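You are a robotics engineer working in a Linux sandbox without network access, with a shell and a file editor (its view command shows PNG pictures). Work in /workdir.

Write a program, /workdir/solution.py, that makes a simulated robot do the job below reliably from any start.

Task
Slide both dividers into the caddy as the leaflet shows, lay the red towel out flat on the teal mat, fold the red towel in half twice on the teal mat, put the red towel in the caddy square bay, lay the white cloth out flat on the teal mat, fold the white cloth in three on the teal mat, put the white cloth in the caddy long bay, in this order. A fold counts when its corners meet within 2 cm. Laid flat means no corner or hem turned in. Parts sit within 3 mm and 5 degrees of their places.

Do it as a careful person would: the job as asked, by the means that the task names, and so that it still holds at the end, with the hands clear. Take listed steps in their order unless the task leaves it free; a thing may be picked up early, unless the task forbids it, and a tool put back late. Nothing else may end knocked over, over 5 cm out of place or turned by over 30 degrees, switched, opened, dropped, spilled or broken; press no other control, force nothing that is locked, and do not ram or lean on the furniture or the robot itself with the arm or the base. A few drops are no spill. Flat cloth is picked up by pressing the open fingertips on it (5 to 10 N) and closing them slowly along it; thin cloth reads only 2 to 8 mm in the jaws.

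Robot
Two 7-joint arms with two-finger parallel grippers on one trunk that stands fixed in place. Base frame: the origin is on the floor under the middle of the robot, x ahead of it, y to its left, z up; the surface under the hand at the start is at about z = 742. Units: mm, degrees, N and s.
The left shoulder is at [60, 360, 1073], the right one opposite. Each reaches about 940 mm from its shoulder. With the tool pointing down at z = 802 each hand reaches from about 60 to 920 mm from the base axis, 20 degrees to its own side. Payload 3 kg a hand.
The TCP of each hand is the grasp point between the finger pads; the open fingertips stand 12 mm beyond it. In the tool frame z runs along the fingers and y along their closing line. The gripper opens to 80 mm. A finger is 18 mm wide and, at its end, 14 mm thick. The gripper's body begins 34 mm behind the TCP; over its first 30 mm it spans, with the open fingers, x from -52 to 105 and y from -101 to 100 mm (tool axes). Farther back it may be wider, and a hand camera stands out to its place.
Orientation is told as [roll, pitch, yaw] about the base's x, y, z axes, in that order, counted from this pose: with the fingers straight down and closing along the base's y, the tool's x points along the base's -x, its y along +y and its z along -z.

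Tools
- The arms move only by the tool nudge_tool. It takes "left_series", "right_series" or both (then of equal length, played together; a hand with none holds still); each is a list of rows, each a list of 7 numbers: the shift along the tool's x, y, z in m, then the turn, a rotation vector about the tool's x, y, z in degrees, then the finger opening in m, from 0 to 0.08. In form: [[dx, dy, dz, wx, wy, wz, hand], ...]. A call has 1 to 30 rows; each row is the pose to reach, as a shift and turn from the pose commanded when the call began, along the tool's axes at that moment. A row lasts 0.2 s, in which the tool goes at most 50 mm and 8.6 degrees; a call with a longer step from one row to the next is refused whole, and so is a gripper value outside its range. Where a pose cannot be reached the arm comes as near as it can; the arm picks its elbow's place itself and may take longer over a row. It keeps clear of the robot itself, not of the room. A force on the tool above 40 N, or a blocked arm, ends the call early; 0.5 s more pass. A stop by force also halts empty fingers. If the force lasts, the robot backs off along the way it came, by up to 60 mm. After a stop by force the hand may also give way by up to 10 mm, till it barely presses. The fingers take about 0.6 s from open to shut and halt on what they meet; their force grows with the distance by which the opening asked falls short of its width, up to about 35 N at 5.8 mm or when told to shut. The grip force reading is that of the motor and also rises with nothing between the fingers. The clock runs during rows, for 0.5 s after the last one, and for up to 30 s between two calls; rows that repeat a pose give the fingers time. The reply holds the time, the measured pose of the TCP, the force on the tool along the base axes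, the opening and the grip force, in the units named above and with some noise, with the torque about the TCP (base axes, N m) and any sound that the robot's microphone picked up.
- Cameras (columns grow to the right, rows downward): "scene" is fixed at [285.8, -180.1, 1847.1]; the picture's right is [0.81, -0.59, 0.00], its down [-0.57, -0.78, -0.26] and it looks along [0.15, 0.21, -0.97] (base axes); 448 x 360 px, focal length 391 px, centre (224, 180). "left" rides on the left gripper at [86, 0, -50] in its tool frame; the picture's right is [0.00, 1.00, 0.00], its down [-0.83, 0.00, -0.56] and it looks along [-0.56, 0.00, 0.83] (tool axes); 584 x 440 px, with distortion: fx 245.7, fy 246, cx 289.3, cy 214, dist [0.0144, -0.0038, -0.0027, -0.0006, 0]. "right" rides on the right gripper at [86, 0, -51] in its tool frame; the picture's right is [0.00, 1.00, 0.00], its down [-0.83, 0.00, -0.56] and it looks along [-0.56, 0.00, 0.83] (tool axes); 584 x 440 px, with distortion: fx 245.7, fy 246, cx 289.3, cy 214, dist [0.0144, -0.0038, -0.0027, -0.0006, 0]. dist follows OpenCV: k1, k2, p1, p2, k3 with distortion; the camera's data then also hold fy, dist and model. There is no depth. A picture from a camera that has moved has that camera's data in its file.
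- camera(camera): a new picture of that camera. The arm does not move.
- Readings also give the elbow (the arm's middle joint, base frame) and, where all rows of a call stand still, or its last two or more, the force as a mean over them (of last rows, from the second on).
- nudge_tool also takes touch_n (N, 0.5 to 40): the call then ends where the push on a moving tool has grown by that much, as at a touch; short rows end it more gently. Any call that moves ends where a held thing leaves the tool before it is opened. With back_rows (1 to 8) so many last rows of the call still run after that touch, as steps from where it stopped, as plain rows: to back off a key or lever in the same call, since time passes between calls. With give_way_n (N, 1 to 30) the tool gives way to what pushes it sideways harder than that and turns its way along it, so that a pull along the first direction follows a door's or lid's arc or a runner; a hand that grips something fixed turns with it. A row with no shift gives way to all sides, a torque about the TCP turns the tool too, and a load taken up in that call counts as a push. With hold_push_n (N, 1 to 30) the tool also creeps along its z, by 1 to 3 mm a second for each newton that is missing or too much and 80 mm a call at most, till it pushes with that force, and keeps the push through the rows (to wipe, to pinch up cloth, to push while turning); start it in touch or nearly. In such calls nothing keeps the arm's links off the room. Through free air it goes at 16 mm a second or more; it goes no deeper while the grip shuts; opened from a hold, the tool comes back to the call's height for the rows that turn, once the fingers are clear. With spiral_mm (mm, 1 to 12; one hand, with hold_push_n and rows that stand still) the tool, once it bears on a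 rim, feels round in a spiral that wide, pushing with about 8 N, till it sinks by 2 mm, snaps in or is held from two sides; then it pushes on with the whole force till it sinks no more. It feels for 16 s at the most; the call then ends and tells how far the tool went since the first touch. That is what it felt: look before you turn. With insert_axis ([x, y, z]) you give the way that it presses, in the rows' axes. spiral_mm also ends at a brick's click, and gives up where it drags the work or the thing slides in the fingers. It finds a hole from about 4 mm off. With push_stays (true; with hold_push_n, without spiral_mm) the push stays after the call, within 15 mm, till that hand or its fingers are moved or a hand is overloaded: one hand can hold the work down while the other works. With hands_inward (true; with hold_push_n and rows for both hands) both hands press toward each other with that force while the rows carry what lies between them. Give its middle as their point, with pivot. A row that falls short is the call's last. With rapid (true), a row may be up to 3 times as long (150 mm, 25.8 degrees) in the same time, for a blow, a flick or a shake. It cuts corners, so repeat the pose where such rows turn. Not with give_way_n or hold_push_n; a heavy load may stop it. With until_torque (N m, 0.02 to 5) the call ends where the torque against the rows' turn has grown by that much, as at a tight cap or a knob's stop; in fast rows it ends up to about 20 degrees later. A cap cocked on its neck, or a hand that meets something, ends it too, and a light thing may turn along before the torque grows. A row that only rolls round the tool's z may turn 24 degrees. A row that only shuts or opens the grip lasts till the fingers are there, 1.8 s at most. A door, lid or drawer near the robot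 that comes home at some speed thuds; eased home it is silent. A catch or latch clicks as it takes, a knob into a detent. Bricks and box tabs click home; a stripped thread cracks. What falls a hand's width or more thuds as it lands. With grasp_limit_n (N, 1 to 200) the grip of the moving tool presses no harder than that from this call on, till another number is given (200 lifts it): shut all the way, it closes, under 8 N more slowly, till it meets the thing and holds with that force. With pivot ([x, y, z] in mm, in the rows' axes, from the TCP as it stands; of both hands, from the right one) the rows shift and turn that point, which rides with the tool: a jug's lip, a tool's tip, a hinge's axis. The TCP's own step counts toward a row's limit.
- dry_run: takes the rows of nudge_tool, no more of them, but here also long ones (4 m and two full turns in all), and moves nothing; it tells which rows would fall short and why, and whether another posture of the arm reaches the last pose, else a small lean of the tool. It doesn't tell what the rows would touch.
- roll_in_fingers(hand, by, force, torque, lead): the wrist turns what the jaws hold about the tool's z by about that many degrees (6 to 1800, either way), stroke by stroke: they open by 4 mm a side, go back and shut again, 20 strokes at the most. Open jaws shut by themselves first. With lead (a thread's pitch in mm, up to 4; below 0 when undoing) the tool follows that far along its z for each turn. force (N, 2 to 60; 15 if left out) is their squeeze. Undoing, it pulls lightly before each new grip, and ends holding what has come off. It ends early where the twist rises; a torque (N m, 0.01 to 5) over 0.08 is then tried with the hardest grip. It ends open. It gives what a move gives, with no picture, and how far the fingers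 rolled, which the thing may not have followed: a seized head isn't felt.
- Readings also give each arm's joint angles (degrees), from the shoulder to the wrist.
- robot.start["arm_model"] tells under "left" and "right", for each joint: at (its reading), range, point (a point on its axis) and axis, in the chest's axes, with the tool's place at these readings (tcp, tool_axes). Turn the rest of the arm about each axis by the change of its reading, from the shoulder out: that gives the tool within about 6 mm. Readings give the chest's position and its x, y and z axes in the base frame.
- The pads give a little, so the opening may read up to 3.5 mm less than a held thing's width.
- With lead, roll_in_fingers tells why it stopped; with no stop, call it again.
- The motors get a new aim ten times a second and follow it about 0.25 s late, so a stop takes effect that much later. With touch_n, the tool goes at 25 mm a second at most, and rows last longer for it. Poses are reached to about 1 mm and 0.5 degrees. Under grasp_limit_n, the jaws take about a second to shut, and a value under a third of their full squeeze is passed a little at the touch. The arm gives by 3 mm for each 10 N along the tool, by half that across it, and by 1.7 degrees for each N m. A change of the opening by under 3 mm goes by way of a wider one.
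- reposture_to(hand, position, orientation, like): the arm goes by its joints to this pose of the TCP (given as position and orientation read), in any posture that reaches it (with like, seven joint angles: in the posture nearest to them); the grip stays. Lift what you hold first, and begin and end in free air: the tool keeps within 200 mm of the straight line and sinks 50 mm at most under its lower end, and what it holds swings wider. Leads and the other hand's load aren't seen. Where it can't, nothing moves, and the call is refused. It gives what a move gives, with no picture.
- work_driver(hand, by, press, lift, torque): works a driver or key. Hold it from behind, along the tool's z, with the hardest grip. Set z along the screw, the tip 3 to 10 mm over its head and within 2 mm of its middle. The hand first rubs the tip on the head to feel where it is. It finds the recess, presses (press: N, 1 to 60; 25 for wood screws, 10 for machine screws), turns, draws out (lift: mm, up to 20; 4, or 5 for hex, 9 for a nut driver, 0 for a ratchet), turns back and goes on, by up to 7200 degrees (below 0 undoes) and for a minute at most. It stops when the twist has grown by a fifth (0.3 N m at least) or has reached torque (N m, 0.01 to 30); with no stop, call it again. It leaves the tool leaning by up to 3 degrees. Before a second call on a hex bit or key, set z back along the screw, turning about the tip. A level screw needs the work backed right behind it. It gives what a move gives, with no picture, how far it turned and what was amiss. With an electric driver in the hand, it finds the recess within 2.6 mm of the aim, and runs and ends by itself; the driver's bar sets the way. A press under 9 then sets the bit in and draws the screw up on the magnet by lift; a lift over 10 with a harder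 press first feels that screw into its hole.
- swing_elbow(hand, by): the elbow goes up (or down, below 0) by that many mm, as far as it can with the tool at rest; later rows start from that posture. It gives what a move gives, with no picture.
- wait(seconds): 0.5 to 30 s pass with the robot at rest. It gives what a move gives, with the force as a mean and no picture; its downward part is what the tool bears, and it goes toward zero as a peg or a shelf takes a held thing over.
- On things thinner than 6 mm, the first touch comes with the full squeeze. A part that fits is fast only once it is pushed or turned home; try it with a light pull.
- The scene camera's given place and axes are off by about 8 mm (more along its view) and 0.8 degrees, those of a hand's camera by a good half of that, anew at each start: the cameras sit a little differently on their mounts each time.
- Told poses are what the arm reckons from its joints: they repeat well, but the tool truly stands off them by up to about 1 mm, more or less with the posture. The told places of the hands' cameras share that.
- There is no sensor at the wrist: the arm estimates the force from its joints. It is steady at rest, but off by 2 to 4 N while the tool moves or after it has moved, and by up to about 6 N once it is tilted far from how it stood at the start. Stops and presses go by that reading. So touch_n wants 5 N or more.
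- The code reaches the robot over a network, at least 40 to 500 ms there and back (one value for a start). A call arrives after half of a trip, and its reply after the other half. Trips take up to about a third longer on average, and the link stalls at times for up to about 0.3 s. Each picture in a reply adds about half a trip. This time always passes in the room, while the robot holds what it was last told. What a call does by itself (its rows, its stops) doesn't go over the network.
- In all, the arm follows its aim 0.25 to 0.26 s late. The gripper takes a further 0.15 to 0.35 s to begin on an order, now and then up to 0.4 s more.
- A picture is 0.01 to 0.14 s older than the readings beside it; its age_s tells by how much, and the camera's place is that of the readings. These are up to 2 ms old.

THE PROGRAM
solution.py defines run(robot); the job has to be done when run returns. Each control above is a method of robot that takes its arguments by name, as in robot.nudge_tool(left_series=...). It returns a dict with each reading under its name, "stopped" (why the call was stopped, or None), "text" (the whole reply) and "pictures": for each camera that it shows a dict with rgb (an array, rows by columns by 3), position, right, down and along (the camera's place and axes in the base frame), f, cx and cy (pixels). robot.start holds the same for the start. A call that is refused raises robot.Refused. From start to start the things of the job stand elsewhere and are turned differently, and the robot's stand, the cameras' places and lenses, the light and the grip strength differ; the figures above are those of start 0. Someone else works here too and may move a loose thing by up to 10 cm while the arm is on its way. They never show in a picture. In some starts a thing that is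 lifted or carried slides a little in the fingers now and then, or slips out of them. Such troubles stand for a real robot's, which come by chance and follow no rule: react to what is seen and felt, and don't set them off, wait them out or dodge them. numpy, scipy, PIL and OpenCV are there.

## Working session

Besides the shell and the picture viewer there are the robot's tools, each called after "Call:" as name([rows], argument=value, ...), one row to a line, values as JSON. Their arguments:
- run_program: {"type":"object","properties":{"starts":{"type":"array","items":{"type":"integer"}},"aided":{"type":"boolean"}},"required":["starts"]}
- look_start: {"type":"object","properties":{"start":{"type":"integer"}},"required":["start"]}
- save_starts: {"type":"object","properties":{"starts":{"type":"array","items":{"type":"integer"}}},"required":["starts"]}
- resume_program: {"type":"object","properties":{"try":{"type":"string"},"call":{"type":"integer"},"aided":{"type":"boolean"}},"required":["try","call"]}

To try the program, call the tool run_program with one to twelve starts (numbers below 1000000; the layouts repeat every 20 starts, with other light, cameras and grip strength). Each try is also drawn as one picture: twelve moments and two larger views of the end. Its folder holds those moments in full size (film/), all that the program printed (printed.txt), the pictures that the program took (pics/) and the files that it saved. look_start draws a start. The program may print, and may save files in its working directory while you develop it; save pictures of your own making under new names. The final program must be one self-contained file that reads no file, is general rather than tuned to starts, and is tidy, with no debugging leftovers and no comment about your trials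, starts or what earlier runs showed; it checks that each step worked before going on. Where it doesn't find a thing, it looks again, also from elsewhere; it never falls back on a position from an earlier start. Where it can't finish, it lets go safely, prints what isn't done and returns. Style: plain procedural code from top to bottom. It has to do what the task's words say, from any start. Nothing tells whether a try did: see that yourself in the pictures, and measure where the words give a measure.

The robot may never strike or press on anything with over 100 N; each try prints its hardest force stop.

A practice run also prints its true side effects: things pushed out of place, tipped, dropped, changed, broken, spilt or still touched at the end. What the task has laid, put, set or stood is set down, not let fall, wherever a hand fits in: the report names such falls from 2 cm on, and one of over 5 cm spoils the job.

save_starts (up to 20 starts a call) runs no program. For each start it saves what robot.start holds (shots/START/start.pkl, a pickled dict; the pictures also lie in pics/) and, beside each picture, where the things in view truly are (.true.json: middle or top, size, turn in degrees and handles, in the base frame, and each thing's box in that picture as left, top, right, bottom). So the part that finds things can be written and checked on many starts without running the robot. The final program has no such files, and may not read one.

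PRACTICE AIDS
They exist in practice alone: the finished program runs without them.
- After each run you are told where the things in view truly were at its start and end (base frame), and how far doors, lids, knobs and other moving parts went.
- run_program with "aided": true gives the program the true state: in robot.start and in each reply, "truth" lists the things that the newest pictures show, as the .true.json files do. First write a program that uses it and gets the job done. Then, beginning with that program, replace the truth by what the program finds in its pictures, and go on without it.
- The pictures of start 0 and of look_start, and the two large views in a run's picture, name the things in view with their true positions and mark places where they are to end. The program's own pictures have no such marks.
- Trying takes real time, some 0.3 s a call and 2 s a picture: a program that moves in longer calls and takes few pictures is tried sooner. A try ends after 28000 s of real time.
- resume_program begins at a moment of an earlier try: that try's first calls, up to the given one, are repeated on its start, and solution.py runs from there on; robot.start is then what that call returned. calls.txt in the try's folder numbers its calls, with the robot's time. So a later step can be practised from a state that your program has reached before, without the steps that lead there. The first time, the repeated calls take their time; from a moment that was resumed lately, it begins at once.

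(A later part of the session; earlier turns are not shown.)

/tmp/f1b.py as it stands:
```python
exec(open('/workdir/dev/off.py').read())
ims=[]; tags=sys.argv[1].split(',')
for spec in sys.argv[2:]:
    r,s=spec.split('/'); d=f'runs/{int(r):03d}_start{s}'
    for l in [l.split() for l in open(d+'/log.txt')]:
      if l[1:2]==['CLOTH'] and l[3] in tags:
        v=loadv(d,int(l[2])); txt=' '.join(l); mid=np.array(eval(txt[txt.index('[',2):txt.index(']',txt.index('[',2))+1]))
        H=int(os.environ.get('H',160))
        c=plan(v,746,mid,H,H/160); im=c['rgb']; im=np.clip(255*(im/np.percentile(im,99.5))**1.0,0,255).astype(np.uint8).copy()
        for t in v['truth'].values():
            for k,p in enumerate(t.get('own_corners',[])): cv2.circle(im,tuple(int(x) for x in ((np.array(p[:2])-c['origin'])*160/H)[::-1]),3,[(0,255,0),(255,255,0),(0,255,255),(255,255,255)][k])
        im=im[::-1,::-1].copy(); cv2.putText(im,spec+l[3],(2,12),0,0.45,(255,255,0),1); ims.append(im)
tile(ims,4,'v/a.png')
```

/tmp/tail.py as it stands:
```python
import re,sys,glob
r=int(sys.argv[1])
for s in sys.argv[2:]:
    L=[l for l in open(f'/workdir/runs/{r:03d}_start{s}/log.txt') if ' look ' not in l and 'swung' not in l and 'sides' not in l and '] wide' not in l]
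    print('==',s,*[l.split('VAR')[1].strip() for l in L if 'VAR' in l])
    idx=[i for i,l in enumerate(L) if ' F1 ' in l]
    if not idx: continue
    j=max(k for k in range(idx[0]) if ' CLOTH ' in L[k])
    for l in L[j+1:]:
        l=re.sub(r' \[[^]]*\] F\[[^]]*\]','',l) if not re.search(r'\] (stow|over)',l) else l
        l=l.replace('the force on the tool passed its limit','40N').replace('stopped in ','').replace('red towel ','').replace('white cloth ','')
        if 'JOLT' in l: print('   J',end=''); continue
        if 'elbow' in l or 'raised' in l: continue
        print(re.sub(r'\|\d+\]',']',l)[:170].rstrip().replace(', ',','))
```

View /workdir/v/a.png

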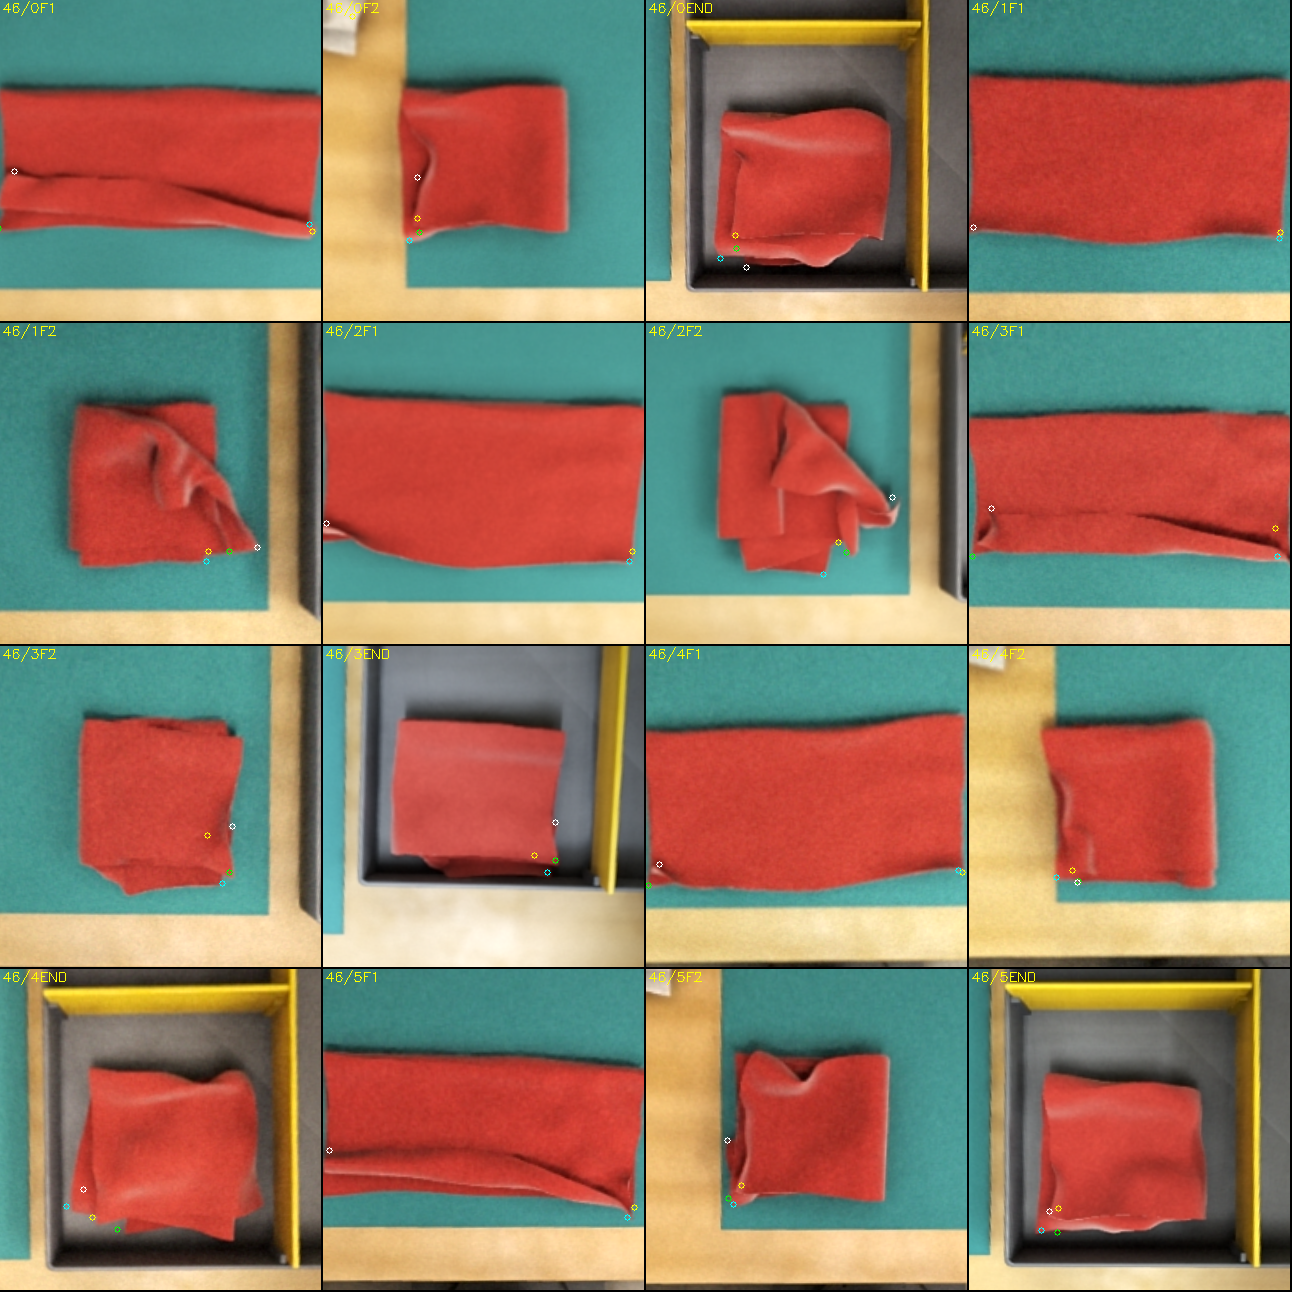

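```bash
cd /workdir; python3 /tmp/tail.py 46 6 8 9 10 13 16; H=160 python3 /tmp/f1b.py F1,END 46/6 46/8 46/9 46/10 46/13 46/16
```

```text
== 6 white {'zdir': 1, 'sbite': 54.0, 'sthick': 2.2, 'wwide': 56.0}
[223]  [[383,192,743],[381,-67,743],[634,-68,754],[637,179,743]] open 100.0 top 754.0
   J   J[250] pinched l: [472.4,169.8,757.1] w2.1 g15.1 r: [467.9,-52.2,756.1] w10.5 g36.0
[270] CLOTH 13 F1 [583.2,50.3] -89.0 LxW 262.4 98.2 gap 11.1 area% 34.5
[270]  [[531,180,743],[550,-77,746],[614,-77,748],[626,176,743]] open 37.0 top 756.0
[289] pinched l: [587.4,154.6,756.7] w4.5 g24.0 r: [589.4,-50.4,755.7] w4.8 g10.4
[293] strip 207.0 41.7
[293] hang [[505,182,888],[515,-67,911],[529,-79,846],[508,172,818]] open 13.0 top 911.0
[308] stow l: [406.4,-373.5,772.3] [-10.0,0.3,-0.1] F[1.9,0.0,-1.2] w4.2 g23.1 r: [614.1,-376.8,771.4] [-8.5,0.1,-179.7] F[-2.5,2.0,0.3] w3.3 g4.8
[308] hang [[380,-379,770],[630,-384,791],[645,-348,747],[391,-322,752]] open 26.0 top 791.0
[325] CLOTH 14 END [510.0,-382.0]
[325]  [[377,-406,745],[629,-408,763],[644,-350,749],[390,-322,751]] open 36.0 top 764.0
[325]  caddy [510.0,-297.0,760.0] -91.0 0
== 8 white {'zdir': -1, 'sbite': 54.0, 'sthick': 2.2, 'wwide': 56.0}
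[240]  [[378,184,743],[377,-73,743],[626,-68,743],[638,173,743]] open 97.0 top 766.0
[265] pinched l: [550.2,155.5,756.4] w2.2 g10.2 r: [540.5,-54.5,756.8] w2.4 g16.6
[286] CLOTH 13 F1 [436.8,50.7] 89.3 LxW 260.2 102.2 gap 18.0 area% 32.8
[286]  [[388,183,743],[405,-78,743],[461,-78,753],[483,173,751]] open 37.0 top 769.0
[305] pinched l: [432.5,147.5,756.2] w3.1 g32.2 r: [419.3,-44.1,756.4] w3.8 g35.7
[310] strip 193.5 26.9
[310] hang [[508,169,801],[525,-77,835],[514,-54,897],[517,171,885]] open 16.0 top 898.0
[326] stow l: [412.6,-359.2,777.0] [-10.1,-0.2,0.1] F[1.1,-0.4,0.6] w2.9 g31.8 r: [607.2,-366.0,773.9] [-8.5,-0.1,179.9] F[-0.2,0.5,0.0] w3.2 g36.1
[326] hang [[391,-326,764],[636,-338,746],[613,-373,799],[391,-356,786]] open 23.0 top 799.0
[345] CLOTH 14 END [510.0,-382.0]
[345]  [[393,-303,762],[638,-335,745],[628,-420,745],[383,-400,763]] open 43.0 top 775.0
[345]  caddy [512.0,-278.0,760.0] -92.0 0
== 9 white {'zdir': 1, 'sbite': 44.0, 'sthick': 2.0, 'wwide': 62.0}
[232]  [[380,188,743],[378,-69,743],[629,-74,755],[639,178,743]] open 100.0 top 755.0
   J[254] pinched l: [471.8,166.1,757.0] w2.1 g20.2 r: [466.4,-56.4,756.4] w12.3 g20.4
[274] CLOTH 13 F1 [582.9,49.3] -89.6 LxW 264.9 97.5 gap 13.8 area% 34.8
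[274]  [[534,181,751],[544,-77,756],[614,-78,751],[627,176,743]] open 38.0 top 760.0
[292] pinched l: [578.4,154.2,756.3] w10.4 g23.7 r: [579.2,-52.9,756.3] w2.8 g24.2
[296] strip 210.5 51.1
[296] hang [[519,174,910],[512,-65,922],[498,-95,848],[575,90,743]] open 21.0 top 922.0
[311] stow l: [405.0,-383.4,771.3] [-9.9,-0.2,0.2] F[1.0,-1.2,0.1] w9.9 g21.7 r: [615.2,-387.1,772.1] [-8.0,0.2,179.8] F[2.2,-0.2,-0.4] w2.6 g23.9
[311] hang [[385,-379,781],[623,-395,794],[636,-339,748],[515,-246,761]] open 36.0 top 803.0
[328] CLOTH 14 END [510.0,-382.0]
[328]  [[381,-404,745],[623,-426,759],[637,-346,749],[518,-253,762]] open 44.0 top 803.0
[328]  caddy [512.0,-302.0,760.0] -91.0 0
== 10 white {'zdir': -1, 'trail': 1, 'sbite': 54.0, 'sthick': 2.4, 'wwide': 62.0}
[248]  [[378,180,743],[393,-78,743],[639,-63,743],[637,179,749]] open 96.0 top 758.0
   J[270] pinched l: [551.9,161.2,756.6] w2.1 g30.5 r: [556.0,-57.4,756.6] w2.3 g31.0
[290] CLOTH 13 F1 [445.5,50.5] -78.6 LxW 257.2 92.9 gap 16.1 area% 31.2
[290]  [[393,170,743],[441,-81,743],[503,-60,744],[449,182,759]] open 35.0 top 769.0
[309] pinched l: [412.2,147.2,756.0] w4.2 g31.1 r: [452.7,-43.5,757.0] w2.5 g7.6
[314] strip 196.8 27.4
[314] hang [[498,176,846],[549,-68,813],[542,-71,874],[493,171,876]] open 16.0 top 892.0
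[331] stow l: [412.0,-388.9,775.5] [-10.5,0.2,0.2] F[-1.4,-1.6,0.1] w4.0 g31.5 r: [608.8,-392.8,774.9] [-9.4,0.4,-179.9] F[-0.6,-0.3,1.9] w2.5 g6.9
[331] hang [[387,-392,745],[634,-400,745],[633,-386,774],[389,-383,776]] open 21.0 top 792.0
[351] CLOTH 14 END [510.0,-382.0]
[351]  [[389,-385,745],[632,-394,746],[632,-358,760],[388,-360,746]] open 26.0 top 777.0
[351]  caddy [509.0,-289.0,760.0] -91.0 0
== 13 white {'zdir': 1, 'sbite': 50.0, 'sthick': 2.4, 'wwide': 52.0}
[216]  [[377,208,741],[355,-48,743],[607,-68,751],[630,182,743]] open 100.0 top 754.0
   J   J   J[243] pinched l: [464.3,181.3,756.8] w0.0 g35.0 r: [442.0,-39.5,758.8] w1.6 g44.8
   J[257] pinched l: [463.7,181.3,756.7] w1.8 g37.6
[273] CLOTH 12 F1 [565.1,52.8] 85.4 LxW 268.5 97.4 gap 20.2 area% 33.3
[273]  [[529,188,743],[533,-67,752],[579,-83,743],[623,169,743]] open 35.0 top 764.0
[290] pinched l: [575.5,157.6,758.7] w5.8 g7.9 r: [569.1,-53.8,758.4] w3.9 g44.7
[294] strip 213.2 38.0
[294] hang [[525,188,903],[512,-52,912],[511,-84,863],[512,167,814]] open 17.0 top 912.0
[307] stow l: [402.9,-373.7,772.1] [-10.2,0.0,0.2] F[0.2,1.1,0.2] w2.5 g45.1 r: [616.9,-376.8,772.0] [-8.5,0.3,179.8] F[-1.1,-2.0,-1.1] w3.7 g44.7
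[307] hang [[372,-371,786],[610,-388,795],[645,-370,748],[399,-352,745]] open 20.0 top 795.0
[323] CLOTH 13 END [510.0,-382.0]
[323]  [[374,-380,777],[592,-410,762],[644,-374,745],[399,-352,745]] open 31.0 top 777.0
[323]  caddy [511.0,-297.0,760.0] -90.0 0
== 16 white {'zdir': -1, 'trail': 1, 'sbite': 48.0, 'sthick': 2.0, 'wwide': 52.0}
[229]  [[377,187,743],[374,-70,743],[633,-76,743],[636,180,743]] open 100.0 top 748.0
[252] pinched l: [547.3,160.0,756.9] w1.9 g31.7 r: [546.9,-61.1,756.2] w2.2 g11.3
[270] CLOTH 13 F1 [444.2,55.3] 88.1 LxW 268.9 97.1 gap 18.1 area% 33.7
[270]  [[401,193,743],[389,-65,743],[469,-78,762],[489,176,744]] open 38.0 top 762.0
[288] pinched l: [441.2,152.4,756.4] w9.6 g26.2 r: [427.8,-52.0,756.2] w3.7 g11.1
[293] strip 206.2 30.7
[293] hang [[526,186,801],[514,-55,816],[526,-72,898],[522,165,866]] open 19.0 top 898.0
[309] stow l: [406.4,-383.7,774.7] [-10.1,0.1,-0.1] F[1.1,-2.3,1.4] w7.4 g19.3 r: [613.6,-389.0,775.3] [-8.9,0.0,-179.9] F[-0.3,1.2,0.4] w3.3 g11.6
[309] hang [[376,-402,745],[620,-406,744],[633,-376,795],[397,-383,761]] open 24.0 top 795.0
[327] CLOTH 14 END [510.0,-382.0]
[327]  [[372,-395,745],[618,-416,745],[627,-330,765],[386,-343,757]] open 32.0 top 778.0
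[327]  caddy [510.0,-285.0,760.0] -92.0 0
```

View /workdir/v/a.png

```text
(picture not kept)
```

```bash
cd /workdir/dev; wc -l p*.py dbg.py; cat p00_head.py p10_motion.py
```

```text
   39 p00_head.py
  204 p10_motion.py
  158 p20_vision.py
  232 p30_survey.py
  440 p40_dividers.py
   99 p50_cloth_seeing.py
  588 p60_cloth.py
   55 p70_job.py
   81 dbg.py
 1896 total
"""Fit the dividers into the caddy, then flatten, fold and stow the towel and the cloth.

Lengths are in mm, angles in degrees, and everything is in the robot's base frame.
"""
import itertools
import math
import re

import cv2
import numpy as np
from scipy import ndimage
from scipy.optimize import least_squares
from scipy.spatial.transform import Rotation

HANDS = ("left", "right")
SIDE = {"left": 1.0, "right": -1.0}
SHOULDER = {"left": np.array([60.0, 360.0]), "right": np.array([60.0, -360.0])}
REACH = 795.0                      # level reach from a shoulder with the tool pointing down
TIP = 12.0                         # the fingertips stand this far beyond the TCP
CAMERA_AT = np.array([86.0, 0.0, -50.0])
UP_IN_PICTURE = np.array([0.0, 0.24, -0.97])   # the vertical in the axes of a hand's camera as it looks down
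UP = np.array([0.0, 0.0, 1.0])

SURFACE = 742.0                    # about the height of the work surface, until it is measured
MAT_SIZE = (340.0, 320.0)
MAT_THICKNESS = 2.0
MAT_TINT = np.array([0.477, 1.0, 0.951])
CADDY_SIZE, CADDY_HEIGHT, CADDY_WALL = 304.0, 40.0, 4.0
LONG_SLOT, SHORT_SLOT = -24.0, 45.0        # how far the slots lie from the caddy's middle, in its own axes
DIVIDER_LENGTH = {"long": 294.0, "short": 168.0}
DIVIDER_HEIGHT, DIVIDER_THICKNESS = 50.0, 4.0
CLOTH_SIDE = 260.0
CLOTH_NAME = {"red": "red towel", "white": "white cloth"}

STATE = {}


class Trouble(Exception):
    """A step did not come out as it should."""


# ---------------------------------------------------------------- moving the hands

def turned(yaw=0.0, pitch=0.0, roll=0.0):
    """Tool axes for these angles, counted from the pose with the fingers straight down."""
    return Rotation.from_euler("xyz", [roll, pitch, yaw], degrees=True).as_matrix() @ np.diag([-1.0, 1.0, -1.0])


def unit(vector):
    return np.asarray(vector, float) / max(np.linalg.norm(vector), 1e-9)


def heading(vector):
    return math.degrees(math.atan2(vector[1], vector[0]))


def towards(angle):
    return np.array([math.cos(math.radians(angle)), math.sin(math.radians(angle))])


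def across(vector):
    """The level vector turned a quarter turn to the left."""
    return np.array([-vector[1], vector[0]])


def wrapped(angle, middle=0.0, period=360.0):
    return (angle - middle + period / 2) % period - period / 2 + middle


def at(xy, z):
    return np.array([xy[0], xy[1], z], float)


def other(hand):
    return "right" if hand == "left" else "left"


def stretch_to(hand, point):
    return np.linalg.norm(np.asarray(point)[:2] - SHOULDER[hand])


def nearer_hand(point):
    return min(HANDS, key=lambda hand: stretch_to(hand, point))


def position(hand):
    return np.array(STATE["reading"][hand + "_position"], float)


def axes(hand):
    roll, pitch, yaw = STATE["reading"][hand + "_orientation"]
    return turned(yaw, pitch, roll)


def force(hand):
    return np.array(STATE["reading"][hand + "_wrist_force"], float)


def opening(hand):
    return STATE["reading"][hand + "_grip_width"]


def holding(hand):
    return STATE["grip"][hand] == 0 and opening(hand) > 0.8


def play(paths, **options):
    """Run each hand through its list of (position, axes, opening); returns why it stopped, or None."""
    count = max(len(path) for path in paths.values())
    for first in range(0, count, 30):
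        series = {}
        for hand, path in paths.items():
            origin, frame = position(hand), axes(hand)
            part = (list(path) + [path[-1]] * (count - len(path)))[first:first + 30]
            series[hand + "_series"] = [
                [float(v) for v in (*(frame.T @ (place - origin) / 1000),
                                    *Rotation.from_matrix(frame.T @ pose).as_rotvec(degrees=True),
                                    min(grip, 80.0) / 1000)]
                for place, pose, grip in part]
            STATE["grip"][hand] = part[-1][2]
        try:
            STATE["reading"] = STATE["robot"].nudge_tool(**series, **options)
        except STATE["robot"].Refused as refusal:
            return f"a hand fell short of its path ({refusal})"
        watch_arm()  #D
        if STATE["reading"]["stopped"]:
            return STATE["reading"]["stopped"]
    return None


def yaw_and_lean(hand, pose):
    """Split tool axes into a turn about the vertical, within the wrist's range, and the lean that remains."""
    x, y, z, w = Rotation.from_matrix(pose @ turned().T).as_quat()
    yaw = wrapped(2 * math.degrees(math.atan2(z, w)), -70 * SIDE[hand])
    return yaw, Rotation.from_matrix(turned(yaw).T @ pose).as_rotvec(degrees=True)


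def route(goals, step, rest):
    """Paths that take the hands through their waypoints together, with a soft start and end.

    goals maps a hand to a waypoint (position, axes, opening) or to a list of them; None keeps a value.
    """
    tracks = {}
    for hand, points in goals.items():
        place, pose, grip = position(hand), axes(hand), STATE["grip"][hand]
        track = [np.hstack([place, *yaw_and_lean(hand, pose), grip])]
        for point in points if isinstance(points, list) else [points]:
            point = tuple(point) + (None,) * (3 - len(point))
            place, pose, grip = (old if new is None else new for old, new in zip((place, pose, grip), point))
            track.append(np.hstack([place, *yaw_and_lean(hand, pose), grip]))
        tracks[hand] = np.array(track)
    legs = np.max([np.maximum(np.linalg.norm(np.diff(t[:, :3], axis=0), axis=1) / step,
                              np.hypot(np.diff(t[:, 3]), np.linalg.norm(np.diff(t[:, 4:7], axis=0), axis=1)) / 7.2)
                   for t in tracks.values()], axis=0) + 1e-3
    marks = np.concatenate([[0.0], np.cumsum(legs)])
    strides = np.ones(math.ceil(marks[-1]) + 1)
    strides[[0, -1]] = 0.5
    moments = np.concatenate([np.cumsum(strides) / strides.sum() * marks[-1], [marks[-1]] * rest])
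    paths = {}
    for hand, track in tracks.items():
        rows = np.column_stack([np.interp(moments, marks, track[:, k]) for k in range(7)])
        grips = track[np.clip(np.searchsorted(marks, moments), 1, len(marks) - 1), 7]
        paths[hand] = [(row[:3], turned(row[3]) @ Rotation.from_rotvec(row[4:], degrees=True).as_matrix(), grip)
                       for row, grip in zip(rows, grips)]
    return paths


def move(goals, step=42.0, rest=0, **options):
    """Take the hands through their waypoints, going on where cloth that brushes off an open hand ends a call."""
    paths = route(goals, step, rest)
    for _ in range(4):
        why = play(paths, **options)
        if why: log("STOP", why[:120])  #D
        if not why or "left the tool" not in why:
            break
        reached = int(np.argmin(sum(np.linalg.norm([row[0] - position(hand) for row in path], axis=1) for hand, path in paths.items())))
        paths = {hand: path[reached:] for hand, path in paths.items()}
    return why


def elbow_offset(hand):
    """How far the elbow has swung outward from the upright plane through the shoulder and the wrist."""
    wrist = position(hand) - 200 * axes(hand)[:, 2]
    return SIDE[hand] * (np.array(STATE["reading"][hand + "_elbow"])[:2] - SHOULDER[hand]) @ across(unit(wrist[:2] - SHOULDER[hand]))


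def raise_elbow(hand, limit=70):
    """Bring back an elbow that has swung aside, where it might meet the wall or the other arm."""
    if abs(elbow_offset(hand)) > (limit if hand == "left" else 110):
        was = elbow_offset(hand)  #D
        STATE["reading"] = STATE["robot"].swing_elbow(hand=hand, by=200)
        log("elbow!", hand, was, elbow_offset(hand), [int(a) for a in STATE["reading"][hand + "_joint angles"]])  #D


def go(goals, **options):
    """Move through free air, and make sure that the hands got there."""
    for _ in range(2):
        why = move(goals, **options)
        if why:
            raise Trouble(why)
        for hand in goals:
            raise_elbow(hand)
        goals = {hand: points[-1] if isinstance(points, list) else points for hand, points in goals.items()}
        if all(np.linalg.norm(position(hand) - point[0]) < 8 for hand, point in goals.items()):
            return
    show("NOT THERE"); log(goals, STATE["reading"]["text"][:400])  #D
    raise Trouble("a hand did not get to its place")


def swing(hand, place, pose):
    """Take an empty hand a long way by its joints, ending with the elbow upright over the arm's own line."""
    stretch, turn = stretch_to(hand, place), -SIDE[hand] * heading(place[:2] - SHOULDER[hand])
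    like = [turn, np.interp(stretch, (350, 800), (-28, 55)), 0, np.interp(stretch, (350, 800), (155, 50)), 0, 65,
            turn + SIDE[hand] * yaw_and_lean(hand, pose)[0]]
    try:
        STATE["reading"] = STATE["robot"].reposture_to(
            hand=hand, position=place.tolist(), like=[float(angle) for angle in like],
            orientation=Rotation.from_matrix(pose @ turned().T).as_euler("xyz", degrees=True).tolist())
        log("swung", hand, [int(a) for a in STATE["reading"][hand + "_joint angles"]], STATE["reading"]["stopped"] or "")  #D
    except STATE["robot"].Refused as refusal:
        log("REFUSED", hand, place, str(refusal)[:200])  #D
        pass


def settle(hand, place, pose):
    """Bring a hand to a pose as exactly as the arm allows."""
    for _ in range(4):
        why = move({hand: (place, pose)}, step=15.0, rest=1)
        if why:
            raise Trouble(why)
        if np.linalg.norm(position(hand) - place) < 0.35 and Rotation.from_matrix(axes(hand).T @ pose).magnitude() < 0.003:
            return


def set_grip(grips, rows=1):
    """Open or shut the fingers with the hands at rest."""
    return play({hand: [(position(hand), axes(hand), grip)] * rows for hand, grip in grips.items()})


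def camera_pose(spot, yaw=0.0, pitch=20.0, roll=0.0):
    """The waypoint that brings a hand's camera to the spot."""
    pose = turned(yaw, pitch, roll)
    return np.asarray(spot, float) - pose @ CAMERA_AT, pose
```

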